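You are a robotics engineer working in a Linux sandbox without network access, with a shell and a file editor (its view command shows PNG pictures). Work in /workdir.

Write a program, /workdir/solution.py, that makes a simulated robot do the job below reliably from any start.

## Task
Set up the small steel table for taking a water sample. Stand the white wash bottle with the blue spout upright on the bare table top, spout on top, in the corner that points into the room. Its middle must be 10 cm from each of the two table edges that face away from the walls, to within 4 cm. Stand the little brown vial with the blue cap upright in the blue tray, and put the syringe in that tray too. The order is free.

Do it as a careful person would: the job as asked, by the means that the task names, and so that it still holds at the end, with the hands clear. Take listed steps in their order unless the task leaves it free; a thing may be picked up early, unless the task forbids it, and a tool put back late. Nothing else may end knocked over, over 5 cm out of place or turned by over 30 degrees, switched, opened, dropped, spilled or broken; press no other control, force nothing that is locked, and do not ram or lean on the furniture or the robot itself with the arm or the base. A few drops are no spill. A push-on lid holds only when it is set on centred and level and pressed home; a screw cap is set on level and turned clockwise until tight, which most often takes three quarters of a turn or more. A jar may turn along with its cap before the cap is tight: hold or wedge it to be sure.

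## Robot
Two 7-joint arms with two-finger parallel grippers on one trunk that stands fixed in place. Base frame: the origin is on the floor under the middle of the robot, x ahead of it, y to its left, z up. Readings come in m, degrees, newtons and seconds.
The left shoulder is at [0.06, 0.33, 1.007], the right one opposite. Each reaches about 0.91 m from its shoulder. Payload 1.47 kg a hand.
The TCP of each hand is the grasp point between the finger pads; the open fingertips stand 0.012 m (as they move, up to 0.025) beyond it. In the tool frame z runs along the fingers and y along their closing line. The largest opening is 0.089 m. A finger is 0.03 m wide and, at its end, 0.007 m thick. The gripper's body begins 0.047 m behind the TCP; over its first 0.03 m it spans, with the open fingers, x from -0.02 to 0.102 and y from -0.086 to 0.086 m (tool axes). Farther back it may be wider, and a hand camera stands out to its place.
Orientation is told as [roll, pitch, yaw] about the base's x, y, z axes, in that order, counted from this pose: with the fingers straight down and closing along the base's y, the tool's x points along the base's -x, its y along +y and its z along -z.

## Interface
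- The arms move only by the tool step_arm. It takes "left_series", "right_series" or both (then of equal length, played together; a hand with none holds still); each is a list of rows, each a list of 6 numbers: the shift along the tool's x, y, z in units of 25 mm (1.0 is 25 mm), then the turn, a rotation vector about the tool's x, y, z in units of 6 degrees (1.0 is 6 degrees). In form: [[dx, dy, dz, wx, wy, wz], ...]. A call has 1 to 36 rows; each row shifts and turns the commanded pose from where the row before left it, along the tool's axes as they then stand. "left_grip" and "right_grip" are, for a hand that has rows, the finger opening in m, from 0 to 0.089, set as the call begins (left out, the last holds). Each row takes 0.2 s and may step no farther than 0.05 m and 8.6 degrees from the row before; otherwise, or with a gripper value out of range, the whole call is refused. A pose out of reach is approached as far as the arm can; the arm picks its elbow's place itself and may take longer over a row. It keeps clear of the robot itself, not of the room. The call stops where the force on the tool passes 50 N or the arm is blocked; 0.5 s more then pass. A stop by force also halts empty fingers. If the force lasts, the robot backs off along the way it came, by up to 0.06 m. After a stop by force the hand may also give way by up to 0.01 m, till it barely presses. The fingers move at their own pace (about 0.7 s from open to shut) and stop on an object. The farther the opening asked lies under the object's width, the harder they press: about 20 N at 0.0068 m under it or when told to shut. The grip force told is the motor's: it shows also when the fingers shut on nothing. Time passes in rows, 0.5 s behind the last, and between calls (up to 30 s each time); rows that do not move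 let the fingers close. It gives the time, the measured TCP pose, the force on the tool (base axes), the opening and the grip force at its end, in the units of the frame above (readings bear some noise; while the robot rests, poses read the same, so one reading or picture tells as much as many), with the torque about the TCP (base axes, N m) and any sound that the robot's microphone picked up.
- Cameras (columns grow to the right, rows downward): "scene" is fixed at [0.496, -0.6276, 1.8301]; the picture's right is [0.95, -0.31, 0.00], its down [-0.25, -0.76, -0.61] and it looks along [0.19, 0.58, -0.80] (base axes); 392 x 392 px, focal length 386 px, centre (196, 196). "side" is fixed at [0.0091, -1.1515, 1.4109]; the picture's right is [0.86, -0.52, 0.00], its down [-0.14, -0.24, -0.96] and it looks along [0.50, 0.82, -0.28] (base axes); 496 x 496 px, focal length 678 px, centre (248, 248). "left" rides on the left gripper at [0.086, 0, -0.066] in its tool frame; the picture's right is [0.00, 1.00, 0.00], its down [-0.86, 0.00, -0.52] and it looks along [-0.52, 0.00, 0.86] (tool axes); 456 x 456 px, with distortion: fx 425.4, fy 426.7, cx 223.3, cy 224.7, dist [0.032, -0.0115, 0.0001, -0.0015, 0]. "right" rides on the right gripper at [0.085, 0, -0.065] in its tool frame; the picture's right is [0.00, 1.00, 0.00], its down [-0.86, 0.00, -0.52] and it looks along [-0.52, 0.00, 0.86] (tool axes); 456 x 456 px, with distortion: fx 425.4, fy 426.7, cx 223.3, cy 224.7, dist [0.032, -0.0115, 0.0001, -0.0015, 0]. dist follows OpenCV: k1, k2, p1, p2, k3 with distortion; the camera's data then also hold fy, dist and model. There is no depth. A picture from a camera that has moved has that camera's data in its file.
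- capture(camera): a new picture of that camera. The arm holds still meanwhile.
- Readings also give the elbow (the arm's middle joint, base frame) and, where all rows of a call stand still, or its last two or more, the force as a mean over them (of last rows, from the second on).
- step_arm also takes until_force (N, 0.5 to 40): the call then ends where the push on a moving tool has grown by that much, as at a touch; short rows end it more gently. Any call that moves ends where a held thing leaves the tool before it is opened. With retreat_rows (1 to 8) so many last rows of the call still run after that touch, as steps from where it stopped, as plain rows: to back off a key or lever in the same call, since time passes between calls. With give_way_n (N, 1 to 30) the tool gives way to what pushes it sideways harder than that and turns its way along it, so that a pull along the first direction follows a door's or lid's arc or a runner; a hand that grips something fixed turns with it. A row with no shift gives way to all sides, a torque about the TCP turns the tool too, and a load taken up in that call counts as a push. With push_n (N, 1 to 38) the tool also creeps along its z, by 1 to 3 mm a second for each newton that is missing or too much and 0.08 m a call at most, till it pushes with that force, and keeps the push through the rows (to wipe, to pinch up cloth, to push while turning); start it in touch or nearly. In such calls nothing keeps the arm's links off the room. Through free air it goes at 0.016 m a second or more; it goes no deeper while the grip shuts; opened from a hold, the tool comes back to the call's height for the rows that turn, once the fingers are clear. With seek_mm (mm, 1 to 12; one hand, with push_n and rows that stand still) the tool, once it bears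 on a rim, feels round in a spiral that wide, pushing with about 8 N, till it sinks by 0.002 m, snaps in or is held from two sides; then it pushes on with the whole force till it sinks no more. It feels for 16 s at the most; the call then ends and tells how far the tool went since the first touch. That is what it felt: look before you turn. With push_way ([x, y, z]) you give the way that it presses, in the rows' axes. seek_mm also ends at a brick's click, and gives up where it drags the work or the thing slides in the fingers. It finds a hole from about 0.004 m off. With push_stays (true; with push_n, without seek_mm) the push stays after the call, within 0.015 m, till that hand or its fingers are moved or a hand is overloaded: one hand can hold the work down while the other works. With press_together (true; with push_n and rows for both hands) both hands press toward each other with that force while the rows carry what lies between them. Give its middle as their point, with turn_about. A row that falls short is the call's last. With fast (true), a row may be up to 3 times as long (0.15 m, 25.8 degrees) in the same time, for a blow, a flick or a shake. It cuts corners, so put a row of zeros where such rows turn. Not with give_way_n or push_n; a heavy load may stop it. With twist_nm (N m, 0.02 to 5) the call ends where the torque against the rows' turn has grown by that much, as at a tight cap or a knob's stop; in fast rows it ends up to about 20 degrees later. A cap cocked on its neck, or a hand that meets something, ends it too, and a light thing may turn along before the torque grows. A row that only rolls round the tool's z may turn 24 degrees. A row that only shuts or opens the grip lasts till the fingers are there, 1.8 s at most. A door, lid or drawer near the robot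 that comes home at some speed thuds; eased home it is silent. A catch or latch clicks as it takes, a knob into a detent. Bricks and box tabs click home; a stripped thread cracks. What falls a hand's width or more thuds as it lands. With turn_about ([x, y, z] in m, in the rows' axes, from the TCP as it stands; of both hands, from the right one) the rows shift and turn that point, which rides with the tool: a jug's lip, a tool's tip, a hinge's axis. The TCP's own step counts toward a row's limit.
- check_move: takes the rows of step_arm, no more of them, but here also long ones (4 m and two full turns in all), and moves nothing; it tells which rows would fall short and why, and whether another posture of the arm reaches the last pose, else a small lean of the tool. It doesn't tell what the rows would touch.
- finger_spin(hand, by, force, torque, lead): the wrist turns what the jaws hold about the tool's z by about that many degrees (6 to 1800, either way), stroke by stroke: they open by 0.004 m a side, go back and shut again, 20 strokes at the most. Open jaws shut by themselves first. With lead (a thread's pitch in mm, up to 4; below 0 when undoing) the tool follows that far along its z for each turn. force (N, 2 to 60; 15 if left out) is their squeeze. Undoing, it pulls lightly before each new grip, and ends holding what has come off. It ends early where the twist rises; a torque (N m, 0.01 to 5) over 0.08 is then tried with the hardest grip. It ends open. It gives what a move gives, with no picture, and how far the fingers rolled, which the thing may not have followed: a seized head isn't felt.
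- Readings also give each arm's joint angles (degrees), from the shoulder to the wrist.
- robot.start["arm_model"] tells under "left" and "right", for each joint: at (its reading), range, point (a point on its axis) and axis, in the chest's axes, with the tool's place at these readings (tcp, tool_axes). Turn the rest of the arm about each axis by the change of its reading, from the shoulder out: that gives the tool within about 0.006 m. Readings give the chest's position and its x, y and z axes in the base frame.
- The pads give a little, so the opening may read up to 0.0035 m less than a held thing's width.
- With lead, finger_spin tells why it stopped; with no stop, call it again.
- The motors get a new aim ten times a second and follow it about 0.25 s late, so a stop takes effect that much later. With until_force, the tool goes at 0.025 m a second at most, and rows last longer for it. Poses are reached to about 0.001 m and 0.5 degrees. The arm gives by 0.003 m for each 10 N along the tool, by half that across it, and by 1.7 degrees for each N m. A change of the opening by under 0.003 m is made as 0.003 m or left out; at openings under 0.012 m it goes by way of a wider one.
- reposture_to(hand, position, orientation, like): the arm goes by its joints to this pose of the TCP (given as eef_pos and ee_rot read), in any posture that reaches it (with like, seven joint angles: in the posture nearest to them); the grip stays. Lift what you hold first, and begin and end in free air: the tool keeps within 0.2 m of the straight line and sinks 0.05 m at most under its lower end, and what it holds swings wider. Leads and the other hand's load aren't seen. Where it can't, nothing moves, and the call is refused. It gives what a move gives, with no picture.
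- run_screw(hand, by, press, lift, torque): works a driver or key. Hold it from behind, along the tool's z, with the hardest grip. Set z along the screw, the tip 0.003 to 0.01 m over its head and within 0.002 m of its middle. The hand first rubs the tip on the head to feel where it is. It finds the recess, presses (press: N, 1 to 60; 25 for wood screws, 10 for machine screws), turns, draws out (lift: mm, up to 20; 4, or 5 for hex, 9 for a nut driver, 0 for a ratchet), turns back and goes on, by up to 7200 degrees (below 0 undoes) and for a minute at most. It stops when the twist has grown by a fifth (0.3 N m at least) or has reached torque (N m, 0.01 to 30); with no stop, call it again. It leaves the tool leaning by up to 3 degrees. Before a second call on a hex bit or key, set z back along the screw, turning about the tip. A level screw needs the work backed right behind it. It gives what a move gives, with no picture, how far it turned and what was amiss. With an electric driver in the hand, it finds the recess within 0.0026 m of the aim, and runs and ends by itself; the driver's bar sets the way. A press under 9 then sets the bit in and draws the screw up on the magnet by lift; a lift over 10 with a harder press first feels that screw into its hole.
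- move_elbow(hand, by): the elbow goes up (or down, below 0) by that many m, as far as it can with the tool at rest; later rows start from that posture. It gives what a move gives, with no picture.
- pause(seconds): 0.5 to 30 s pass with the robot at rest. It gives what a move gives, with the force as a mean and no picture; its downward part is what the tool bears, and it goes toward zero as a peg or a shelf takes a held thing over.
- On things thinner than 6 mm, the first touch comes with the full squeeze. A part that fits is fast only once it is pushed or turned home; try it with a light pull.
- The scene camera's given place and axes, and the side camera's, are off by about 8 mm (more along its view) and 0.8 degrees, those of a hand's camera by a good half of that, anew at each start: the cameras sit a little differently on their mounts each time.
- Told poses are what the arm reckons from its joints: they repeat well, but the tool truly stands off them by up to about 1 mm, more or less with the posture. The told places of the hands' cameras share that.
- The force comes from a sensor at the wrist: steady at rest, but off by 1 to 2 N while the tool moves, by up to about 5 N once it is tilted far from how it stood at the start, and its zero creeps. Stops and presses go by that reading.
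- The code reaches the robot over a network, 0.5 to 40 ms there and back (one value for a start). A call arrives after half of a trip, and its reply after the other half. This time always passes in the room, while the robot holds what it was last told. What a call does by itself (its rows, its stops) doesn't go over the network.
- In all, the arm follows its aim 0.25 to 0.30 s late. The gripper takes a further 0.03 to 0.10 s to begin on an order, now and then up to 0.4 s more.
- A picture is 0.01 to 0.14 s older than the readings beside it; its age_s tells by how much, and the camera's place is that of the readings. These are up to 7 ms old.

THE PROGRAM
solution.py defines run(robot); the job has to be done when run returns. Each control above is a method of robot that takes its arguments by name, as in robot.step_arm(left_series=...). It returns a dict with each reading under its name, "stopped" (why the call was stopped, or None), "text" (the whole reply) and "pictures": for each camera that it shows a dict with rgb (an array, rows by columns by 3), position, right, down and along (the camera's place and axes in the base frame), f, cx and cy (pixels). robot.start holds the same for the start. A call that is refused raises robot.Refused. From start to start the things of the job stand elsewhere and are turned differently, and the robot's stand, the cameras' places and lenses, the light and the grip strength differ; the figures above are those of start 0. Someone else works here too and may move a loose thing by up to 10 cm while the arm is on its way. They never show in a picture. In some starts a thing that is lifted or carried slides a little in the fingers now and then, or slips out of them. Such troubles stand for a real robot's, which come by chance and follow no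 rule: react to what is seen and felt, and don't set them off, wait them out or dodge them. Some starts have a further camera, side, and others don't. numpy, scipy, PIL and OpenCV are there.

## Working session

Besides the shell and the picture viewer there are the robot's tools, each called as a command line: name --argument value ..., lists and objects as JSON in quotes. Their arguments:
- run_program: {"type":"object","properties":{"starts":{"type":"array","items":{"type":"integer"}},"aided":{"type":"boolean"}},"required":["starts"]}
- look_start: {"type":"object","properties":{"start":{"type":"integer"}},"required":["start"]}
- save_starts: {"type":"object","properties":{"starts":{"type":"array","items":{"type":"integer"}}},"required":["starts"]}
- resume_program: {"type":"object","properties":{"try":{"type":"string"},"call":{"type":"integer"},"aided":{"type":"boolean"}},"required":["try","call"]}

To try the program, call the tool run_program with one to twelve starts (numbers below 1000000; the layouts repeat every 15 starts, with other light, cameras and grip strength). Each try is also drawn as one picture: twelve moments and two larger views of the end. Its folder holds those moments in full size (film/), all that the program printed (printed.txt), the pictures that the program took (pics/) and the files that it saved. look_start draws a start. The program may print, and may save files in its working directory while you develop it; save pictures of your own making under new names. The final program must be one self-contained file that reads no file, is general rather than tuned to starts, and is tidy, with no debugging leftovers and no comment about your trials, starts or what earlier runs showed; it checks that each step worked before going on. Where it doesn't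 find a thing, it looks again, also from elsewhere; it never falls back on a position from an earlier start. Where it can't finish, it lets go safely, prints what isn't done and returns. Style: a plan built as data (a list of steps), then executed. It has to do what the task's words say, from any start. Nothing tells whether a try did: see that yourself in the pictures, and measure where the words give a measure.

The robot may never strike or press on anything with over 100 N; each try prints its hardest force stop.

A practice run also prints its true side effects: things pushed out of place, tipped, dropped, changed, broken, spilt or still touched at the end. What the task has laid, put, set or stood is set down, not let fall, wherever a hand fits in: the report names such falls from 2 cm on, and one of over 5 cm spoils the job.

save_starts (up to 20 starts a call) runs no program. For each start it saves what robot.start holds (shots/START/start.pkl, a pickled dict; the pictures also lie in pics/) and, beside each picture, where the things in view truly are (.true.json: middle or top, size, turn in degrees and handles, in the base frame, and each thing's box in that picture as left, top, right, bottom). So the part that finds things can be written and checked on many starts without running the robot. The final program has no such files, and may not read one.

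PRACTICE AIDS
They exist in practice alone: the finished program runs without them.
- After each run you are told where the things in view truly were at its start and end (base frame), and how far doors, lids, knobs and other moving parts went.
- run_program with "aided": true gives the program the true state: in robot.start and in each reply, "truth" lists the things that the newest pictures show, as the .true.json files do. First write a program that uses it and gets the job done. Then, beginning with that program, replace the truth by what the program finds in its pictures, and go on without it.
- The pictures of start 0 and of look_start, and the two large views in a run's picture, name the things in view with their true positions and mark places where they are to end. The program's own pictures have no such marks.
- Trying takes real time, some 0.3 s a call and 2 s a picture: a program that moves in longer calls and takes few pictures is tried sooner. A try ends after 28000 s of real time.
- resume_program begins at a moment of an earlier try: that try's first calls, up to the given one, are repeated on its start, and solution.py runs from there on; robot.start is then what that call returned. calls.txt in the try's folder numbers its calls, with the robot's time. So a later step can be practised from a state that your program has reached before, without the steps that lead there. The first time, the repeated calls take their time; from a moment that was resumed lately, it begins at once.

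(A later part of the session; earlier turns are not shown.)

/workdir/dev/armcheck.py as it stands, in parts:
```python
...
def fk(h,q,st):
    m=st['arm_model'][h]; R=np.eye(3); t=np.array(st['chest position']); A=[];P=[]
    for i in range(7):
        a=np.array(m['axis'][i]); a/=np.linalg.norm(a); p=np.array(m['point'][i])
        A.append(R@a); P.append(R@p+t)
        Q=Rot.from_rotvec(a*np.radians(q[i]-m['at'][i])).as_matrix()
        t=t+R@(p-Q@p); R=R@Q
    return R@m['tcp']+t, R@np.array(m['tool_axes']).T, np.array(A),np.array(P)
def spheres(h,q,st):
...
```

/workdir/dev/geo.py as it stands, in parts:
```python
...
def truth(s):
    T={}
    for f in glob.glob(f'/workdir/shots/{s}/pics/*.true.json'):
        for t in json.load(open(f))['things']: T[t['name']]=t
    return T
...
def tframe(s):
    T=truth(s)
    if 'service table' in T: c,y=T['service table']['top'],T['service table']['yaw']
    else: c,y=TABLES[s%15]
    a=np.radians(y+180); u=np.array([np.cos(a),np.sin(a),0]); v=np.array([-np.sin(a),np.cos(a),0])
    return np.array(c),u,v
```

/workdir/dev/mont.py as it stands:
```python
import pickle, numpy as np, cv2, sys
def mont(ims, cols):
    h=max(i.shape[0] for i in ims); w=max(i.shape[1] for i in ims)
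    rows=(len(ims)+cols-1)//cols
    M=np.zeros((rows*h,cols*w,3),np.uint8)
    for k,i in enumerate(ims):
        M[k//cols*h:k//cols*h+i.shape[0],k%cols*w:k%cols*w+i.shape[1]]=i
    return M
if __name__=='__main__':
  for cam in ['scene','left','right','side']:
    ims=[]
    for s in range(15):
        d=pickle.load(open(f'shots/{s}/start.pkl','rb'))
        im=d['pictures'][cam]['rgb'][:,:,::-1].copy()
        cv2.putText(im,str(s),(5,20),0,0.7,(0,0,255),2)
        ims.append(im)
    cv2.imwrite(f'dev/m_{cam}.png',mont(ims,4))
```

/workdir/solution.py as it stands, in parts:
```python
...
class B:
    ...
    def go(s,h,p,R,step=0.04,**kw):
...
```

View /workdir/dev/a.png

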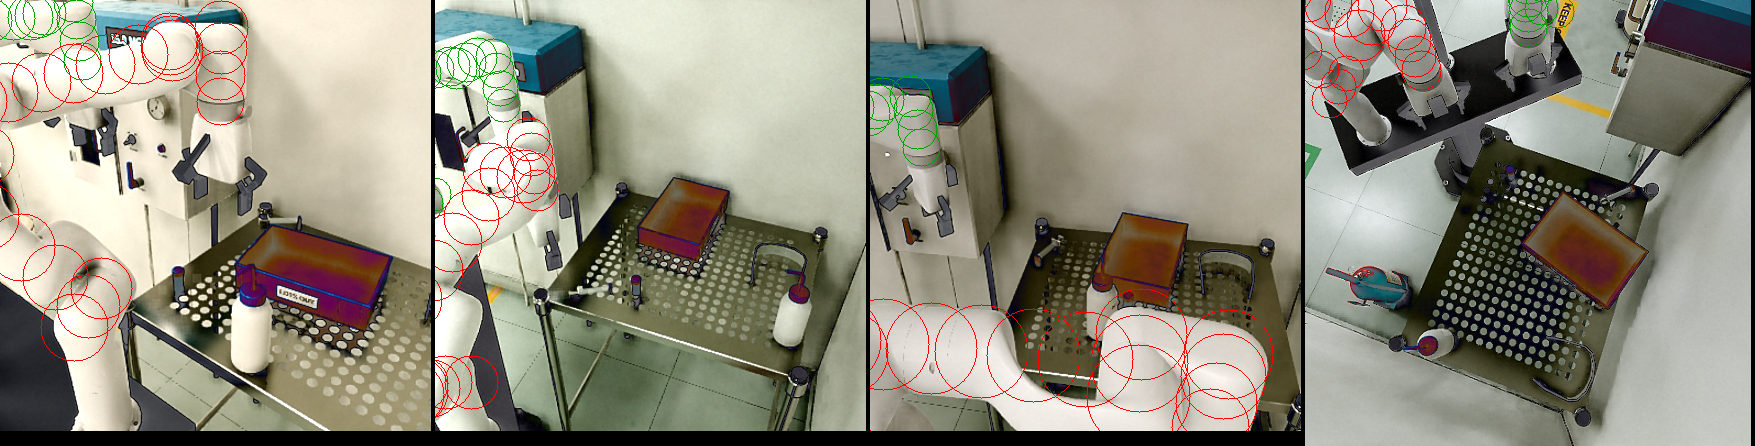

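```bash
cd /workdir
mkdir -p src; cat > src/a_head.py <<'E'
"""Set up the steel table for a water sample.

The wash bottle goes to the table's free corner, the vial and the syringe into the blue tray.
Things are found by fitting their shapes to camera pictures. Every move is rehearsed on a model of
the arms and the room before it is made, and checked by sight and feel afterwards.
Lengths are in m and angles in degrees; a pose is a 4 x 4 matrix in the base frame.
"""
from collections import deque, namedtuple
from dataclasses import dataclass
from itertools import product

import cv2
import numpy as np
from scipy.optimize import minimize
from scipy.spatial.distance import cdist
from scipy.spatial.transform import Rotation

X, Y, Z = np.eye(3)
HANDS = ("left", "right")


class Setback(Exception):
    """A step went otherwise than planned; it can be planned anew and tried again."""


class NoWay(Exception):
    """No safe way was found as things stand."""


# ------------------------------------------------------------------------------------------------
# Geometry
# ------------------------------------------------------------------------------------------------

def shift(offset):
    offset = np.asarray(offset, float)
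    pose = np.tile(np.eye(4), offset.shape[:-1] + (1, 1))
    pose[..., :3, 3] = offset
    return pose


def turn(axis, degrees):
    angle = np.radians(np.asarray(degrees, float))[..., None, None]
    cross = np.cross(np.eye(3), axis)
    pose = np.tile(np.eye(4), angle.shape[:-2] + (1, 1))
    pose[..., :3, :3] += np.sin(angle) * cross + (1 - np.cos(angle)) * (cross @ cross)
    return pose


def apply(pose, points):
    """Points (k, 3) under one pose or many: (..., k, 3)."""
    return np.asarray(points) @ np.swapaxes(pose[..., :3, :3], -1, -2) + pose[..., None, :3, 3]


def place(pose):
    return pose[..., :3, 3]


def length(vector):
    return np.linalg.norm(vector, axis=-1)


def heading(vector):
    return np.degrees(np.arctan2(vector[..., 1], vector[..., 0]))


def grid(*axes):
    return np.array(list(product(*axes)), float)


def span(low, high, step):
    """Evenly spaced values from low to high, no more than a step apart."""
    return np.linspace(low, high, int(np.ceil(max(high - low, 0) / step - 1e-6)) + 1)


def turn_between(start, end):
    """The rotation vector from one pose to another, in the first one's axes."""
    return Rotation.from_matrix(start[:3, :3].T @ end[:3, :3]).as_rotvec(degrees=True)


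def line(start, end, step=0.02, step_turn=5.0):
    """The poses of a straight move, without its start."""
    rotation = turn_between(start, end)
    count = max(length(place(end) - place(start)) / step, length(rotation) / step_turn, 1)
    parts = np.linspace(0, 1, int(np.ceil(count)) + 1)[1:, None]
    poses = shift(place(start) + parts * (place(end) - place(start)))
    poses[:, :3, :3] = start[:3, :3] @ Rotation.from_rotvec(parts * rotation, degrees=True).as_matrix()
    return poses


@dataclass
class Solid:
    """A box, or a cylinder along its z, that is to be given a margin of room."""
    pose: np.ndarray
    half: np.ndarray
    cylinder: bool = False
    colour: str = None
    margin: float = 0.0

    def at(self, pose, margin):
        return Solid(pose @ self.pose, self.half, self.cylinder, self.colour, margin)

    def distance(self, points):
        local = np.abs((points - place(self.pose)) @ self.pose[:3, :3])
        if self.cylinder:
            out = [np.hypot(local[..., 0], local[..., 1]) - self.half[0], local[..., 2] - self.half[2]]
        else:
            out = [local[..., i] - self.half[i] for i in range(3)]
        outside = np.sqrt(sum(np.maximum(side, 0) ** 2 for side in out))
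        return outside + np.minimum(np.maximum.reduce(out), 0) - self.margin


def box(low, high, colour=None):
    low, high = np.array(low, float), np.array(high, float)
    return Solid(shift((low + high) / 2), (high - low) / 2, False, colour)


def rod(start, end, radius, colour=None):
    start, end = np.array(start, float), np.array(end, float)
    way = end - start
    pose = shift((start + end) / 2) @ turn(Z, heading(way)) @ turn(Y, np.degrees(np.arccos(way[2] / length(way))))
    return Solid(pose, np.array([radius, radius, length(way) / 2]), True, colour)


def drum(bottom, top, radius, colour=None):
    return rod(bottom * Z, top * Z, radius, colour)


def balls_in(low, high, radius):
    """Balls (x, y, z, radius) that fill a box."""
    return grid(*(span(a + radius, b - radius, 1.8 * radius) for a, b in zip(low, high)), [radius])


def balls_along(start, end, radius):
    start, end = np.array(start, float), np.array(end, float)
    parts = span(0, 1, 1.2 * radius / max(length(end - start), 1e-6))[:, None]
    return np.c_[start + parts * (end - start), np.full(len(parts), radius)]


def clearance(centres, radii, solids):
    """The least room between balls (..., k, 3) and solids: (...)."""
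    room = np.full(centres.shape[:-2], 1.0)
    for solid in solids:
        room = np.minimum(room, (solid.distance(centres) - radii).min(-1))
    return room


E
cat > src/b_models.py <<'E'
# ------------------------------------------------------------------------------------------------
# The shapes of the furniture and the things
# ------------------------------------------------------------------------------------------------

# The table's frame lies in the middle of its top: x along the long side towards one wall, y towards
# the other. So the corner that points into the room is the one at -x, -y.
TABLE_HEIGHT = 0.85
TABLE_HALF = np.array([0.35, 0.28, 0.0])
TABLE_TOP = box((-0.35, -0.28, -0.04), (0.35, 0.28, 0.0))
POSTS = grid((-0.35, 0.35), (-0.28, 0.28), [0.0])
ROOM = [box((-2.0, 0.37, -1.0), (1.0, 1.0, 2.0)),           # back wall
        box((0.51, -2.0, -1.0), (1.0, 1.0, 2.0)),           # side wall
        box((-2.0, 0.075, -0.02), (-0.485, 0.4, 0.56)),     # water polisher
        box((-2.0, 0.035, 0.03), (-0.54, 0.1, 0.37)),       # its controls and handle
        box((-2.0, 0.2, -1.0), (-0.485, 0.4, 2.0))]         # its pipes
AIRSPACE = box((-0.35, -0.28, 0.0), (0.35, 0.28, 0.24))     # where anything on the table may be
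BOTTLE_SPOT = np.array([0.10, 0.10, 0.0]) - TABLE_HALF

TRAY_HALF = np.array([0.15, 0.10, 0.0])
TRAY_FLOOR = 0.004
TRAY_HEIGHT = 0.07

# A grip: where along a thing's axis it is taken, and its width there.
Grip = namedtuple("Grip", "along width")


@dataclass
class Shape:
    """A thing's parts in its own frame, whose z runs along the thing from its foot."""
    parts: list
    size: float = 0.0              # along z
    girth: float = 0.0             # the height of its axis when it lies
    standing_grips: tuple = ()
    lying_grips: tuple = ()

    def balls(self):
        ends = [(apply(part.pose, [-part.half[2] * Z, part.half[2] * Z]), part.half[:2].max()) for part in self.parts]
        rings = []
        for part, ((start, end), radius) in zip(self.parts, ends):
            rim = apply(turn(Z, np.arange(0, 360, 45)), [X * max(radius - 0.004, 0)])[:, 0] @ part.pose[:3, :3].T
            rings += [balls_along(start + offset, end + offset, 0.01) * [1, 1, 1, 0.4] for offset in rim]
        return np.unique(np.concatenate(rings).round(4), axis=0)


SHAPES = {
    "bottle": Shape([drum(0.0, 0.13, 0.036, "white"), drum(0.13, 0.142, 0.032, "white"),
                     drum(0.142, 0.151, 0.024, "white"), drum(0.151, 0.173, 0.023, "blue"),
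                     drum(0.173, 0.226, 0.0037, "blue"), rod((0, 0, 0.227), (0.044, 0, 0.222), 0.0037, "blue")],
                    0.23, 0.036, (Grip(0.168, 0.046), Grip(0.173, 0.046)), (Grip(0.08, 0.072),)),
    "vial": Shape([drum(0.0, 0.047, 0.0125, "dark"), drum(0.047, 0.06, 0.0137, "blue")],
                  0.06, 0.013, (Grip(0.045, 0.027),), (Grip(0.042, 0.027),)),
    "syringe": Shape([box((-0.011, -0.011, 0.0), (0.011, 0.011, 0.012), "blue"), drum(0.012, 0.093, 0.008, "white"),
                      box((-0.011, -0.016, 0.093), (0.011, 0.016, 0.097), "white"), drum(0.097, 0.117, 0.004, "white"),
                      box((-0.009, -0.009, 0.117), (0.009, 0.009, 0.12), "white")],
                     0.12, 0.011, (), (Grip(0.056, 0.016), Grip(0.04, 0.016), Grip(0.07, 0.016))),
    "tray": Shape([box((-0.15, -0.1, 0), (-0.143, 0.1, 0.07)), box((0.143, -0.1, 0), (0.15, 0.1, 0.07)),
                   box((-0.15, -0.1, 0), (0.15, -0.093, 0.07)), box((-0.15, 0.093, 0), (0.15, 0.1, 0.07))]),
    "glasses": Shape([box((-0.085, -0.09, 0), (0.085, 0.09, 0.055))]),
}


def standing(spot, yaw):
    return shift(spot) @ turn(Z, yaw)


def lying(name, spot, yaw):
    """The pose of a thing that lies with its middle over a spot and its axis at a heading."""
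    shape = SHAPES[name]
    return standing(spot, yaw) @ shift(shape.girth * Z) @ turn(Y, 90) @ shift(-shape.size / 2 * Z)


def is_upright(pose):
    return pose[2, 2] > 0.9


def middle(name, pose):
    return apply(pose, [SHAPES[name].size / 2 * Z])[..., 0, :]


class World:
    """Where the table and the things on it were last seen."""

    def __init__(self):
        self.table = None
        self.things = {}

    def in_tray(self, points, inset=0.0):
        local = apply(np.linalg.inv(self.things["tray"]), points)
        return (np.abs(local[..., :2]) < TRAY_HALF[:2] - inset).all(-1)

    def ground(self, points):
        """The height of the surface under points."""
        tray = self.in_tray(points) if "tray" in self.things else np.zeros(len(points))
        return place(self.table)[2] + TRAY_FLOOR * tray

    def surfaces(self):
        solids = [TABLE_TOP.at(self.table, 0.001)]
        if "tray" in self.things:
            solids.append(box(-TRAY_HALF, TRAY_HALF + TRAY_FLOOR * Z).at(self.things["tray"], 0.001))
        return solids

    def fixtures(self):
        posts = [rod(post - 0.8 * Z, post + 0.025 * Z, 0.023).at(self.table, 0.005) for post in POSTS]
        return posts + [solid.at(self.table, 0.015) for solid in ROOM]

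    def solids_of(self, name, margin=0.005):
        return [part.at(self.things[name], margin) for part in SHAPES[name].parts]

    def obstacles(self, without=None):
        return self.fixtures() + [s for name in self.things if name != without for s in self.solids_of(name)]


E
cat > src/c_arm.py <<'E'
# ------------------------------------------------------------------------------------------------
# The arms
# ------------------------------------------------------------------------------------------------

WIDE_OPEN = 0.089
FINGERS_DOWN = np.diag([1.0, -1.0, -1.0, 1.0])      # with the hand's camera on the +x side
CAMERA_PLACE = np.array([0.0855, 0.0, -0.0655])
CAMERA_WAY = np.array([-0.5165, 0.0, 0.8563])
WRIST_BACK, WRIST_OFFSET, WRIST_REACH = 0.247, 0.076, 0.642


def tool_turn(bearing, tilt):
    """Fingers down, then tilted to point towards a bearing, the camera on their upper side."""
    return turn(Z, bearing) @ turn(Y, -np.asarray(tilt)) @ FINGERS_DOWN


def fingertip(opening):
    """How far the fingertips stand beyond the TCP; they swing forward as they shut."""
    return np.sqrt(0.055 ** 2 - (opening / 2 - 0.009) ** 2) - 0.030


def finger_balls(opening):
    inner, tip = opening / 2, fingertip(opening)
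    knuckle = (0, inner + 0.012, tip - 0.045)
    bend = (0, min(inner + 0.039, 0.076), tip - 0.078)
    finger = np.concatenate([balls_in((-0.015, inner, tip - 0.02), (0.015, inner + 0.007, tip), 0.0035),
                             balls_in((-0.015, inner, tip - 0.045), (0.015, inner + 0.014, tip - 0.011), 0.007),
                             balls_along(knuckle, bend, 0.011), balls_along(bend, (0, 0.045, -0.08), 0.011)])
    return np.concatenate([finger, finger * [1, -1, 1, 1]])


HAND_BALLS = np.concatenate([
    balls_in((-0.021, -0.052, -0.08), (0.038, 0.052, -0.046), 0.012),       # body
    balls_in((-0.038, -0.052, -0.15), (0.038, 0.052, -0.075), 0.024),
    balls_along((0, 0, -0.16), (0, 0, -0.27), 0.046),                       # wrist
    balls_in((-0.06, -0.022, -0.123), (-0.03, 0.022, -0.077), 0.012),       # block on the back
    balls_along((0.04, 0, -0.122), (0.08, 0, -0.095), 0.01),                # camera and its stalk
    [(0.092, 0, -0.082, 0.026)]])


def hand_balls(opening):
    return np.concatenate([finger_balls(opening), HAND_BALLS])


class Arm:
    """One arm's kinematics. Joint angles come in rows: (n, 7)."""

    def __init__(self, name, start):
        model = start["arm_model"][name]
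        chest = shift(start["chest position"])
        chest[:3, :3] = np.transpose(start["chest axes"])
        self.name = name
        self.at = np.array(model["at"])
        self.low, self.high = np.transpose(model["range"])
        self.axes = np.array(model["axis"]) @ chest[:3, :3].T
        self.axes /= length(self.axes)[:, None]
        self.points = apply(chest, model["point"])
        self.tool = chest @ shift(model["tcp"])
        self.tool[:3, :3] = Rotation.from_matrix(chest[:3, :3] @ np.transpose(model["tool_axes"])).as_matrix()
        self.shoulder = self.points[1]

    def frames(self, joints):
        """The tool's poses, and the joints' axes and points."""
        moved = np.eye(4)
        axes, points = np.empty((2, len(joints), 7, 3))
        for i, (axis, point) in enumerate(zip(self.axes, self.points)):
            swing = turn(axis, joints[:, i] - self.at[i])
            swing[:, :3, 3] = point - swing[:, :3, :3] @ point
            moved = moved @ swing
            axes[:, i] = moved[:, :3, :3] @ axis
            points[:, i] = moved[:, :3, :3] @ point + place(moved)
        return moved @ self.tool, axes, points

    def approach(self, joints, targets, freedom=1.0, damping=1e-5):
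        """One least-squares step towards the targets, and how far off they were."""
        tool, axes, points = self.frames(joints)
        jacobian = np.concatenate([np.cross(axes, place(tool)[:, None] - points), axes], -1) * np.c_[freedom]
        twist = Rotation.from_matrix(targets[:, :3, :3] @ np.swapaxes(tool[:, :3, :3], 1, 2)).as_rotvec()
        error = np.c_[place(targets) - place(tool), twist]
        gram = np.swapaxes(jacobian, 1, 2) @ jacobian + damping * np.eye(6)
        change = np.degrees(jacobian @ np.linalg.solve(gram, error[..., None]))[..., 0]
        change /= np.maximum(np.abs(change).max(1, keepdims=True) / 25, 1)
        return joints + change, length(error * [1, 1, 1, 0.2, 0.2, 0.2])

    def stretch(self, poses):
        """How far the wrist is from the shoulder."""
        way = poses[..., :3, 2]
        back = place(poses) - WRIST_BACK * way - self.shoulder
        along = (back * way).sum(-1)
        return np.hypot(along, length(back - along[..., None] * way) - WRIST_OFFSET)

    def in_range(self, joints):
        return ((joints > self.low + 3) & (joints < self.high - 3)).all(-1)

    def solve(self, poses):
        """Elbow-up postures for poses, and which of them are good."""
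        bearing = heading(place(poses) - WRIST_BACK * poses[:, :3, 2] - self.shoulder)
        local = turn(Z, -bearing) @ poses
        tilt = np.degrees(np.arctan2(local[:, 0, 2], -local[:, 2, 2]))
        joints = np.tile([0.0, -10.0, 0.0, 100.0, 0.0, 0.0, 0.0], (len(poses), 1))
        joints[:, 0] = bearing * np.sign(self.axes[0, 2])
        joints[:, 5] = 90 - tilt
        tool, axes, _ = self.frames(joints)
        rest = np.swapaxes(tool, 1, 2)[:, :3, :3] @ poses[:, :3, :3]
        joints[:, 6] = heading(rest[:, :, 0]) * np.sign((axes[:, 6] * tool[:, :3, 2]).sum(-1))
        for _ in range(20):
            joints, error = self.approach(joints, poses, [1, 1, 0.3, 1, 0.6, 1, 1], 1e-4)
        return joints, (error < 0.001) & self.in_range(joints)

    def follow(self, joints, path):
        """The postures that the arm takes along a path, or None if it can't follow it smoothly."""
        if self.stretch(path).max() > WRIST_REACH:
            return None
        postures = [np.array(joints, float)[None]]
        for pose in path[:, None]:
            joints = postures[-1]
            for _ in range(3):
                joints, error = self.approach(joints, pose)
            if error[0] > 0.002 or np.abs(joints - postures[-1]).max() > 16 or not self.in_range(joints)[0]:
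                return None
            postures.append(joints)
        return np.concatenate(postures[1:])

    def link_balls(self, joints):
        """Balls that enclose the links from the shoulder to the wrist: centres (n, k, 3) and radii."""
        _, axes, points = self.frames(joints)
        shoulder, upper, elbow, wrist = (points[:, i] for i in (1, 2, 3, 5))
        forearm = axes[:, 4] * np.sign(((wrist - elbow) * axes[:, 4]).sum(-1, keepdims=True))
        balls = [(shoulder + part * (upper - shoulder), 0.07) for part in (0, 0.25, 0.5, 0.75, 1)]
        balls += [(wrist - back * forearm, 0.056) for back in span(0.15, 0.33, 0.045)]
        for side in (-1, 1):
            balls += [(shoulder + side * 0.05 * axes[:, 1], 0.065), (elbow + side * 0.05 * axes[:, 3], 0.06)]
            balls += [(wrist + side * 0.042 * axes[:, 5] - back * forearm, 0.052) for back in (0, 0.05, 0.1)]
        return np.stack([centre for centre, _ in balls], 1), np.array([radius for _, radius in balls])

    def awkwardness(self, joints):
        """A cost for postures near the joints' ends, full stretch or a wrist that may flip."""
        near_end = np.clip(1 - np.minimum(joints - self.low, self.high - joints) / 25, 0, 1).max(-1)
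        stretched = np.clip((self.stretch(self.frames(joints)[0]) - 0.6) / 0.04, 0, None) ** 2
        sideways = np.abs(joints[:, 4]) / 60 * (1 + np.clip(1 - np.abs(joints[:, 5]) / 30, 0, 1))
        return near_end + 0.7 * stretched + sideways ** 2 + (joints[:, 6] / 180) ** 2


E
cat > src/e_plan.py <<'E'
# ------------------------------------------------------------------------------------------------
# Planning
# ------------------------------------------------------------------------------------------------

COMFORT = 0.03          # more room than this earns nothing
TRAVEL_HEIGHTS = (0.32, 0.40, 0.50)
LOOK_BACK = 0.07        # the hand looks at a thing from this far before its grasp

# grasp: the tool's pose in the thing's frame; opening: of the fingers on the way in and out.
Hold = namedtuple("Hold", "hand name grasp width opening")
Transfer = namedtuple("Transfer", "hold goal cost")


def crampedness(room):
    return 2.0 * np.clip(1 - room / COMFORT, 0, None) ** 2


def backed_off(tool, distance=LOOK_BACK):
    """The tool drawn back between straight up and along its fingers."""
    way = Z - tool[..., :3, 2]
    return shift(distance * way / length(way)[..., None]) @ tool


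class Planner:
    """Finds moves that are in reach and clear of everything. A route is a list of legs of poses."""

    def __init__(self, body, world):
        self.body, self.world = body, world

    def arm_room(self, hand, postures, solids):
        """The room that an arm's links leave to solids and to the other arm."""
        centres, radii = self.body.arms[hand].link_balls(postures)
        return np.minimum(clearance(centres, radii, solids), self.room_to_other_arm(hand, centres, radii))

    def room_to_other_arm(self, hand, centres, radii):
        other = HANDS[hand == "left"]
        links, link_radii = self.body.arms[other].link_balls(self.body.joints(other)[None])
        rough = [(0.02, 0, -0.04), (0.02, 0, -0.11), (0, 0, -0.2)]
        others = np.r_[links[0], apply(self.body.tool(other), rough)]
        gaps = cdist(centres.reshape(-1, 3), others) - np.r_[link_radii, 0.1, 0.1, 0.08] - 0.01
        return (gaps.min(1).reshape(centres.shape[:-1]) - radii).min(-1)

    def hand_room(self, hand, tools, opening, solids):
        balls = hand_balls(opening)
        centres = apply(tools, balls[:, :3])
        return np.minimum(clearance(centres, balls[:, 3], solids),
                          self.room_to_other_arm(hand, centres[..., ::5, :], balls[::5, 3]))

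    def rehearse(self, hand, joints, route, opening, solids, hold=None):
        """The posture in which a route ends, or None if it is out of reach or touches anything."""
        path = np.concatenate(route)
        surfaces = self.world.surfaces()
        if self.hand_room(hand, path, opening, solids + surfaces).min() < 0:
            return None
        if hold and self.load_room(hold.name, path @ np.linalg.inv(hold.grasp), solids).min() < 0:
            return None
        postures = self.body.arms[hand].follow(joints, path)
        if postures is None or self.arm_room(hand, postures, solids + surfaces).min() < 0:
            return None
        return postures[-1]

    @staticmethod
    def load_room(name, poses, solids):
        balls = SHAPES[name].balls()
        return clearance(apply(poses, balls[:, :3]), balls[:, 3], solids)

    def raised(self, hand, tool, height):
        """The tool lifted to a height over the table, and drawn in as far as the reach needs it."""
        arm = self.body.arms[hand]
        tool = shift(max(place(self.world.table)[2] + height - place(tool)[2], 0) * Z) @ tool
        inward = turn(Z, heading(arm.shoulder - place(tool)))[:3, 0]
        options = shift(np.arange(0, 0.4, 0.01)[:, None] * inward) @ tool
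        return options[np.argmax(arm.stretch(options) < 0.63)]

    def swing(self, hand, joints, target):
        """A path on which the joints turn evenly, so that the wrist goes round the way it can."""
        arm = self.body.arms[hand]
        (end,), (good,) = arm.solve(target[None])
        if not good:
            return None
        count = max(np.abs(end - joints).max() / 7, 1)
        travel = length(np.diff(place(arm.frames(np.linspace(joints, end, 20))[0]), axis=0)).sum()
        return arm.frames(np.linspace(joints, end, int(max(count, travel / 0.02)) + 2)[1:])[0]

    def travel(self, hand, target, opening, solids):
        """A route for the empty hand: up, over everything on the table, and down. Also its last posture."""
        arm, start, joints = self.body.arms[hand], self.body.tool(hand), self.body.joints(hand)
        if length(place(target) - place(start)) < 0.05 and length(turn_between(start, target)) < 30:
            route = [line(start, target)]
            end = self.rehearse(hand, joints, route, opening, solids)
            if end is not None:
                return route, end
        for height in TRAVEL_HEIGHTS:
            rise = line(start, self.raised(hand, start, height))
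            postures = arm.follow(joints, rise)
            above = self.raised(hand, target, height)
            over = None if postures is None else self.swing(hand, postures[-1], above)
            if over is None:
                continue
            route = [rise, over, line(above, target)]
            end = self.rehearse(hand, joints, route, opening, solids)
            if end is not None:
                return route, end
        raise NoWay(f"the {hand} hand has no clear way")

    def best_travel(self, hand, targets, costs, opening, solids):
        """The route to the cheapest of the targets that can be reached."""
        arm = self.body.arms[hand]
        near = arm.stretch(targets) < WRIST_REACH - 0.005
        if near.any():
            targets, costs = targets[near], costs[near]
            postures, good = arm.solve(targets)
            room = np.minimum(self.arm_room(hand, postures, solids), self.hand_room(hand, targets, opening, solids))
            costs = np.where(good & (room > 0), costs + arm.awkwardness(postures) + crampedness(room), np.inf)
            for i in np.argsort(costs)[:min(np.isfinite(costs).sum(), 12)]:
                try:
                    return self.travel(hand, targets[i], opening, solids)[0], costs[i]
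                except NoWay:
                    pass
        return None, np.inf

    def free_air(self):
        return self.world.obstacles() + [AIRSPACE.at(self.world.table, 0.0)]

    def rest_route(self, hand, solids):
        """A route to a pose high by the shoulder, away from the table and the other arm's work."""
        arm = self.body.arms[hand]
        bearing, out, up = grid(span(-90, 60, 10), (0.24, 0.3), (0.3, 0.38)).T
        targets = shift(arm.shoulder) @ turn(Z, bearing) @ shift(np.c_[out, 0 * out, up]) @ tool_turn(0, 10)
        other = self.body.arms[HANDS[hand == "left"]].shoulder
        lanes = np.concatenate([np.linspace(other, spot, 8) for spot in apply(self.world.table, POSTS / 2)])
        distance = cdist(place(targets)[:, :2], lanes[:, :2]).min(1)
        fixed = clearance(place(targets)[:, None], 0.0, self.world.fixtures())
        costs = -8 * np.minimum(distance, 0.35) - 12 * np.minimum(fixed, 0.18)
        return self.best_travel(hand, targets, costs, WIDE_OPEN, solids)[0]

    def view_route(self, hand, spot, distance, solids, slant=0.0, side=0.0):
        """A route to look at a spot, if possible at a slant from above and so far round from the side."""
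        arm = self.body.arms[hand]
        swivel, tilt, far = grid(span(-45, 45, 15), span(21, 81, 10), distance * np.array([1, 1.15, 1.3, 1.6])).T
        tools = tool_turn(heading(spot - arm.shoulder) + swivel, tilt)
        targets = shift(spot) @ tools @ shift(-CAMERA_PLACE - far[:, None] * CAMERA_WAY)
        costs = ((tilt - 31 - slant) / 25) ** 2 + 3 * (far / distance - 1) + ((swivel - side) / 40) ** 2
        return self.best_travel(hand, targets, costs, WIDE_OPEN, solids)

    def grasps(self, name):
        """Ways to take a thing, as (tool poses, width, opening, costs) for each grip."""
        shape, pose = SHAPES[name], self.world.things[name]
        ground = self.world.ground([middle(name, pose)])[0]
        upright = is_upright(pose)
        if upright:
            around, tilt = grid(np.arange(0, 360, 15), span(-30, 80, 10)).T
            grips, costs = shape.standing_grips, ((tilt - 35) / 60) ** 2
        else:
            roll, pitch, flip = grid((-20, -10, 0, 10, 20), span(-60, 60, 10), (0, 1)).T
            around = heading(-pose[2, :3]) + roll + 180 * flip
            tilt = (90 + pitch) * (1 - 2 * flip)
            grips, costs = shape.lying_grips, (pitch / 50) ** 2 + (roll / 12) ** 2
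        for rank, (grip, slack) in enumerate(product(grips, (0.03, 0.018))):
            opening = min(grip.width + slack, WIDE_OPEN)
            tools = pose @ shift(grip.along * Z) @ tool_turn(around, tilt) @ shift(-0.007 * Z)
            # A finger may come no nearer to the ground than this; shallower grasps that miss the axis go.
            balls = np.concatenate([finger_balls(opening), finger_balls(grip.width)])
            lowest = (apply(tools, balls[:, :3])[..., 2] - balls[:, 3]).min(1)
            back = np.maximum(ground + 0.002 - lowest, 0) / np.maximum(-tools[:, 2, 2], 0.1)
            tools = tools @ shift(-back[:, None] * Z)
            angle = np.radians(tilt)
            bite = (fingertip(grip.width) - 0.007 - back) * np.abs(np.sin(angle)) + 0.012 * np.abs(np.cos(angle))
            good = bite > 0.003
            yield tools[good], grip.width, opening, costs[good] + 0.1 * rank + 0.3 * (slack < 0.03)

    def appraise(self, hand, tools, opening, solids):
        """Costs of hand poses at a thing, endless for those that can't be taken or left."""
        arm = self.body.arms[hand]
        costs = np.full(len(tools), np.inf)
        both = np.stack([tools, backed_off(tools)])
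        keep = np.flatnonzero((arm.stretch(both).max(0) < WRIST_REACH - 0.003) & (tools[:, 2, 2] < 0.05))
        if len(keep):
            postures, good = arm.solve(tools[keep])
            awkward = arm.awkwardness(postures)
            good &= awkward < 5
            keep, postures, awkward = keep[good], postures[good], awkward[good]
        if len(keep):
            room = np.minimum(self.hand_room(hand, both[:, keep], opening, solids).min(0),
                              self.arm_room(hand, postures, solids))
            clear = (room > 0) & (self.hand_room(hand, tools[keep], opening, self.world.surfaces()) > 0)
            costs[keep] = np.where(clear, awkward + crampedness(room), np.inf)
        return costs

    def holds(self, name, hand):
        """Workable holds on a thing, as (cost, hold), the cheapest first."""
        others, itself = self.world.obstacles(without=name), self.world.solids_of(name, 0.003)
        inverse = np.linalg.inv(self.world.things[name])
        found = []
        for tools, width, opening, costs in self.grasps(name):
            way_in = np.stack([backed_off(tools, back) for back in (0, 0.02, 0.045)])
            own_room = self.hand_room(hand, way_in, opening, itself).min(0)
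            palm_room = clearance(apply(tools, HAND_BALLS[:, :3]), HAND_BALLS[:, 3], itself)
            costs = np.where(own_room > 0, costs + crampedness(2 * palm_room), np.inf)
            keep = np.isfinite(costs)
            costs[keep] += self.appraise(hand, tools[keep], opening, others)
            found += [(cost, Hold(hand, name, inverse @ tool, width, opening))
                      for cost, tool in zip(costs, tools) if np.isfinite(cost)]
        return sorted(found, key=lambda entry: entry[0])

    def goals(self, hold, spots, spot_costs, upright):
        """Workable poses in which to set a held thing down on spots, as (cost, pose), the cheapest first."""
        name, arm = hold.name, self.body.arms[hold.hand]
        solids = self.world.obstacles(without=name)
        index, yaw = grid(range(len(spots)), np.arange(0, 360, 15)).T
        index = index.astype(int)
        if upright:
            poses = standing(spots[index], yaw)
        else:
            now = self.world.things[name]
            roll = np.linalg.inv(lying(name, 0 * Z, heading(now[:3, 2]))) @ now
            roll[:3, 3] = 0
            poses = lying(name, spots[index], yaw) @ roll
        tools = poses @ hold.grasp
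        # Only a sample of the likeliest poses is examined closely: those where the fingers point away.
        outward = turn(Z, heading(place(tools) - arm.shoulder))
        sideways = np.abs((tools[:, :3, 2] * outward[:, :3, 1]).sum(-1))
        guess = spot_costs[index] + 3 * sideways ** 2 - 0.3 * (tools[:, :3, 0] * outward[:, :3, 0]).sum(-1)
        keep = np.flatnonzero(arm.stretch(tools) < WRIST_REACH - 0.003)
        keep = keep[np.argsort(guess[keep])[:900]]
        room = self.load_room(name, poses[keep], solids)
        keep, room = keep[room > 0.004][:250], room[room > 0.004][:250]
        costs = spot_costs[index[keep]] + crampedness(room) + self.appraise(hold.hand, tools[keep], hold.opening, solids)
        return [(costs[i], poses[keep[i]]) for i in np.argsort(costs) if np.isfinite(costs[i])]

    def carry(self, hold, start, joints, goal):
        """A route from a tool pose to the one that sets the held thing down: lift, cross, lower."""
        solids = self.world.obstacles(without=hold.name)
        margin = [solid.at(np.eye(4), solid.margin + 0.008) for solid in solids]
        end = goal @ hold.grasp
        now = start @ np.linalg.inv(hold.grasp)
        balls = SHAPES[hold.name].balls()
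        ground = place(self.world.table)[2]
        straight = place(goal) - place(now)
        across = turn(Z, heading(straight))[:3, 1]
        detours = [(0.5, 0.0)] + [(part, side * out) for out in (0.05, 0.1, 0.16) for side in (1, -1)
                                  for part in (0.5, 0.2, 0.8)]
        for obstacles, height, (part, out) in product((margin, solids), (0.015, 0.05, 0.088, 0.11, 0.16, 0.26), detours):
            def lifted(tool):
                foot = (apply(tool @ np.linalg.inv(hold.grasp), balls[:, :3])[:, 2] - balls[:, 3]).min() + 0.004
                return shift((ground + height - foot) * Z) @ tool
            first, last = lifted(start), lifted(end)
            between = line(first, last, 1e9, 1e9 if part == 0 else 1e9)
            between = line(first, last, 0.005, 1.0)
            via = shift(out * across) @ between[int(part * (len(between) - 1))]
            cross = np.array([lifted(tool) for tool in np.concatenate([line(first, via), line(via, last)])])
            if place(last)[2] < place(end)[2] + 0.005 or not self.over_table(cross @ np.linalg.inv(hold.grasp), hold.name):
                continue
            if self.load_room(hold.name, cross @ np.linalg.inv(hold.grasp), obstacles).min() < 0:
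                continue
            route = [line(start, first), cross, line(last, end)]
            posture = self.rehearse(hold.hand, joints, route, hold.width, solids, hold)
            if posture is not None:
                return route, posture
        return None, None

    def over_table(self, poses, name):
        local = apply(np.linalg.inv(self.world.table), middle(name, poses))
        edge = (TABLE_HALF[:2] - np.abs(local[:, :2])).min(1)
        return edge.min() > min(edge[0], edge[-1], 0.06) - 0.005

    def transfer(self, name, spots, spot_costs, upright):
        """The best rehearsed way to take a thing and set it down on one of the spots."""
        options = []
        for hand in HANDS:
            kinds = {}
            for cost, hold in self.holds(name, hand):
                kind = (round(hold.grasp[2, 2], 2), round(hold.grasp[2, 0], 2))
                kinds.setdefault(kind, []).append((cost, hold))
            for alike in list(kinds.values())[:14]:
                goals = self.goals(alike[0][1], spots, spot_costs, upright)
                for (cost, hold), (goal_cost, goal) in product(alike[:3], goals[:1] + goals[5:30:12]):
                    options.append(Transfer(hold, self.regoal(hold, alike[0][1], goal, upright), cost + goal_cost))
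        for option in sorted(options, key=lambda option: option.cost)[:40]:
            if self.works(option):
                return option
        raise NoWay(f"no way to move the {name} was found")

    @staticmethod
    def regoal(hold, like, goal, upright):
        """The goal, turned so that this hold meets it as the like one does."""
        if not upright:
            return goal
        return goal @ turn(Z, heading(like.grasp[:3, 1]) - heading(hold.grasp[:3, 1]))

    def works(self, transfer):
        hold, name = transfer.hold, transfer.hold.name
        others = self.world.obstacles(without=name)
        grasp, release = self.world.things[name] @ hold.grasp, transfer.goal @ hold.grasp
        try:
            _, joints = self.travel(hold.hand, backed_off(grasp), hold.opening, self.world.obstacles())
        except NoWay:
            return False
        joints = self.rehearse(hold.hand, joints, [line(backed_off(grasp), grasp)], hold.opening, others)
        if joints is not None:
            _, joints = self.carry(hold, grasp, joints, transfer.goal)
        if joints is not None:
            away = backed_off(release)
            route = [line(release, away), line(away, self.raised(hold.hand, away, TRAVEL_HEIGHTS[0]))]
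            joints = self.rehearse(hold.hand, joints, route, hold.opening, others)
        return joints is not None


E
cat > src/f_body.py <<'E'
# ------------------------------------------------------------------------------------------------
# Driving the robot
# ------------------------------------------------------------------------------------------------

ROW_SHIFT, ROW_TURN, MOST_ROWS = 0.025, 6.0, 36


class Body:
    """The robot's controls and its latest readings."""

    def __init__(self, robot):
        self.robot = robot
        self.readings = robot.start
        self.arms = {hand: Arm(hand, robot.start) for hand in HANDS}

    def tool(self, hand):
        pose = shift(self.readings[f"{hand}_eef_pos"])
        attitude = Rotation.from_euler("xyz", self.readings[f"{hand}_ee_rot"], degrees=True)
        pose[:3, :3] = attitude.as_matrix() * [-1, 1, -1]
        return pose

    def joints(self, hand):
        return np.array(self.readings[f"{hand}_joint angles"], float)

    def opening(self, hand):
        return self.readings[f"{hand}_gripper_width"]

    def step(self, hand, rows, **options):
        """Runs rows, and tells why they were stopped, if they were."""
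        try:
            self.readings = self.robot.step_arm(**{f"{hand}_series": np.round(rows, 5).tolist()}, **options)
        except self.robot.Refused as refusal:
            raise Setback(f"a move was refused: {refusal}") from refusal
        return self.readings["stopped"]

    def grip(self, hand, opening):
        self.step(hand, np.zeros((1, 6)), **{f"{hand}_grip": float(opening)})

    def follow(self, hand, path, pace=0.04, **options):
        """Moves along a path, by at most the pace (m) a row. Tells why it was stopped, if it was."""
        corners = np.concatenate([self.tool(hand)[None], path])
        effort = [max(length(place(b) - place(a)) / pace, length(turn_between(a, b)) / min(200 * pace + 2, 8), 1e-6)
                  for a, b in zip(corners, corners[1:])]
        done = np.r_[0, np.cumsum(effort)]
        speeds = np.ones(int(np.ceil(done[-1])) + (2 if done[-1] > 3 else 0))
        if done[-1] > 3:
            speeds[[0, -1]], speeds[[1, -2]] = 1 / 3, 2 / 3
        marks = np.interp(np.cumsum(speeds) / speeds.sum() * done[-1], done, np.arange(len(done)))
        poses = [blend(corners[i], corners[i + 1], mark - i) for mark in marks for i in [min(int(mark), len(path) - 1)]]
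        for batch in np.array_split(poses, -(-len(poses) // MOST_ROWS)):
            starts = np.concatenate([self.tool(hand)[None], batch[:-1]])
            rows = [np.r_[place(np.linalg.inv(a) @ b) / ROW_SHIFT, turn_between(a, b) / ROW_TURN]
                    for a, b in zip(starts, batch)]
            stopped = self.step(hand, rows, **options)
            if stopped:
                return stopped
        return None

    def move(self, hand, route, pace=0.04, **options):
        """Follows a route and makes sure that the hand got to the end of each leg."""
        for leg in route:
            if self.is_at(hand, leg[-1], 0.001, 0.7) and len(leg) < 3:
                continue
            stopped = self.follow(hand, leg, pace, **options)
            if stopped or not self.is_at(hand, leg[-1], 0.008, 3.0):
                raise Setback(f"the {hand} hand didn't get there: {stopped or 'it fell short'}")

    def is_at(self, hand, pose, within, within_turn):
        tool = self.tool(hand)
        return length(place(tool) - place(pose)) < within and length(turn_between(tool, pose)) < within_turn

    def picture(self, camera):
        return self.robot.capture(camera=camera)["pictures"][camera]


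E
python3 - <<'E'
import re
s=open('/workdir/src/a_head.py').read()
old=s[s.index('def line(start'):s.index('@dataclass\nclass Solid')]
new='''def blend(start, end, part):
    """The pose, or poses, so far along the straight way from start to end."""
    part = np.asarray(part, float)[..., None]
    pose = shift(place(start) + part * (place(end) - place(start)))
    rotation = Rotation.from_rotvec(part * turn_between(start, end), degrees=True)
    pose[..., :3, :3] = start[:3, :3] @ rotation.as_matrix()
    return pose


def line(start, end):
    """The poses of a straight move, without its start."""
    count = max(length(place(end) - place(start)) / 0.015, length(turn_between(start, end)) / 5, 1)
    return blend(start, end, np.linspace(0, 1, int(np.ceil(count)) + 1)[1:])


'''
open('/workdir/src/a_head.py','w').write(s.replace(old,new))
s=open('/workdir/src/e_plan.py').read()
s=s.replace('''            between = line(first, last, 1e9, 1e9 if part == 0 else 1e9)
            between = line(first, last, 0.005, 1.0)
            via = shift(out * across) @ between[int(part * (len(between) - 1))]
''','''            via = shift(out * across) @ blend(first, last, part)
''')
open('/workdir/src/e_plan.py','w').write(s)
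E
cat > dev/fake.py <<'E'
"""kinematic stand-in for the robot, to test planning offline"""
import sys,pickle,time; sys.path.insert(0,'/workdir/dev')
import geo, numpy as np
from scipy.spatial.transform import Rotation
def load(parts):
    ns={}; src=''.join(open(f'/workdir/src/{p}.py').read() for p in parts)
    open('/workdir/dev/_cat.py','w').write(src)
    import importlib, _cat; return importlib.reload(_cat)
class Fake:
    class Refused(Exception): pass
    def __init__(s,M,start):
        s.M=M; s.start=pickle.load(open(f'/workdir/shots/{start}/start.pkl','rb')); s.r=dict(s.start); s.body=M.Body(s); s.rows=0
    def step_arm(s,**kw):
        M=s.M; s.body.readings=s.r; s.r=dict(s.r); s.r['stopped']=None
        for h in M.HANDS:
            if h+'_grip' in kw: s.r[h+'_gripper_width']=kw[h+'_grip']
            if h+'_series' not in kw: continue
            T=s.body.tool(h); q=s.body.joints(h)[None]; arm=s.body.arms[h]
            assert len(kw[h+'_series'])<=36
            for row in kw[h+'_series']:
                s.rows+=1
                assert np.linalg.norm(row[:3])<=2 and np.linalg.norm(row[3:])*6<=8.6,row
                D=M.shift(np.array(row[:3])*0.025); D[:3,:3]=Rotation.from_rotvec(np.array(row[3:])*6,degrees=True).as_matrix()
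                for P in M.blend(T,T@D,[0.5,1]):
                    for _ in range(3): q,e=arm.approach(q,P[None])
                T=T@D
            s.r[h+'_eef_pos']=T[:3,3].tolist(); s.r[h+'_ee_rot']=Rotation.from_matrix(T[:3,:3]*[-1,1,-1]).as_euler('xyz',degrees=True).tolist(); s.r[h+'_joint angles']=q[0].tolist()
        return s.r
def true_world(M,s):
    T=geo.truth(s%15); c,u,v=geo.tframe(s%15); W=M.World(); W.table=M.standing(c,M.heading(u))
    f=lambda t:np.r_[t.get('centre',t.get('top'))[:2],0.85]
    for n,k in [('bottle','wash bottle'),('vial','sample vial'),('tray','blue parts tray')]: W.things[n]=M.standing(f(T[k]),T[k]['yaw'])
    W.things['syringe']=M.lying('syringe',f(T['filter syringe']),T['filter syringe']['yaw'])
    W.things['glasses']=W.table@M.shift([0.25,0.02,0])
    return W
E
cat > dev/plantest.py <<'E'
from fake import *
M=load(['a_head','b_models','c_arm','e_plan','f_body'])
np.set_printoptions(precision=3,suppress=True,linewidth=200)
for s in map(int,sys.argv[1:]):
    R=Fake(M,s); B=M.Body(R); W=true_world(M,s); P=M.Planner(B,W)
    def rest(h):
        r=P.rest_route(h,W.obstacles())
        if r is None: print('  no rest',h); return
        B.move(h,r)
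    for h in M.HANDS: rest(h)
    print('start',s,'rest',[B.tool(h)[:3,3] for h in M.HANDS])
    todo=['syringe','vial','bottle']; n=0
    while todo and n<6:
        name=todo.pop(0); n+=1; t=time.time()
        if name=='bottle':
            off=M.grid((-0.015,0,0.015),(-0.015,0,0.015),[0]); spots=M.apply(W.table,M.BOTTLE_SPOT+off); costs=M.length(off)*60
        else:
            spots=M.apply(W.things['tray'],M.grid(M.span(-0.12,0.12,0.02),M.span(-0.07,0.07,0.0175),[M.TRAY_FLOOR])); costs=np.zeros(len(spots))
        try: T=P.transfer(name,spots,costs,name!='syringe')
        except M.NoWay as e: print('  ',e,round(time.time()-t,1)); todo.append(name); continue
        H=T.hold; h=H.hand; g=W.things[name]@H.grasp; t=time.time()-t
        B.move(h,P.travel(h,M.backed_off(g),H.opening,W.obstacles())[0]); B.move(h,[M.line(B.tool(h),g)]); q=B.joints(h)
        route,_=P.carry(H,B.tool(h),B.joints(h),T.goal); B.move(h,route); q2=B.joints(h)
        W.things[name]=T.goal
        B.move(h,[M.line(B.tool(h),M.backed_off(B.tool(h)))])
        print(f'   {name} {h} cost {T.cost:.2f} t {t:.1f} tilt {np.degrees(np.arccos(-g[2,2])):.0f} open {H.opening:.3f} lift {route[0][-1][2,3]-g[2,3]:.3f}',q.round().astype(int),q2.round().astype(int))
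        rest(h)
E
cd dev; time python3 plantest.py 0 1 9
```

```text
start 0 rest [array([0.06 , 0.09 , 1.307]), array([ 0.06 , -0.63 ,  1.307])]
   no way to move the syringe was found 10.0
   vial right cost 4.53 t 1.1 tilt 40 open 0.057 lift 0.088 [ 18  45  22  69 -46  96 134] [  7  55  32  65 -66  40  62]
   bottle right cost 0.85 t 1.0 tilt 40 open 0.076 lift 0.015 [-38  -1  48 126  -2  15   4] [-12 -21  50 138  28  18 -12]
   no way to move the syringe was found 0.6
   no way to move the syringe was found 0.6
   no way to move the syringe was found 0.6
start 1 rest [array([0.296, 0.288, 1.307]), array([ 0.06 , -0.63 ,  1.307])]
   no way to move the syringe was found 0.2
   vial left cost 1.89 t 1.0 tilt 40 open 0.057 lift 0.088 [  17   36  -11   80   28   99 -151] [ 36  62 -37  58  49  31 -21]
   bottle right cost 3.32 t 0.7 tilt 70 open 0.076 lift 0.015 [   6   40  -16   76  101   36 -105] [  33   -4    9  128  170   14 -171]
   no way to move the syringe was found 0.2
   no way to move the syringe was found 0.2
   no way to move the syringe was found 0.2
start 9 rest [array([0.06 , 0.03 , 1.307]), array([ 0.06 , -0.63 ,  1.307])]
   syringe right cost 3.90 t 31.8 tilt 31 open 0.046 lift 0.089 [ -1  32  14  95 -49  39  97] [-18   7   7 129 -51  30 107]
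   vial right cost 0.45 t 1.5 tilt 0 open 0.057 lift 0.088 [  5 -31  10 156   6  54 -11] [-11   3  -2 124   0  53   2]
   bottle right cost 1.82 t 0.9 tilt 50 open 0.076 lift 0.015 [   9  -23  -66  124   15  101 -132] [  27  -18  -45  128   23  100 -135]
real	0m54.646s
user	0m54.414s
sys	0m0.324s
```

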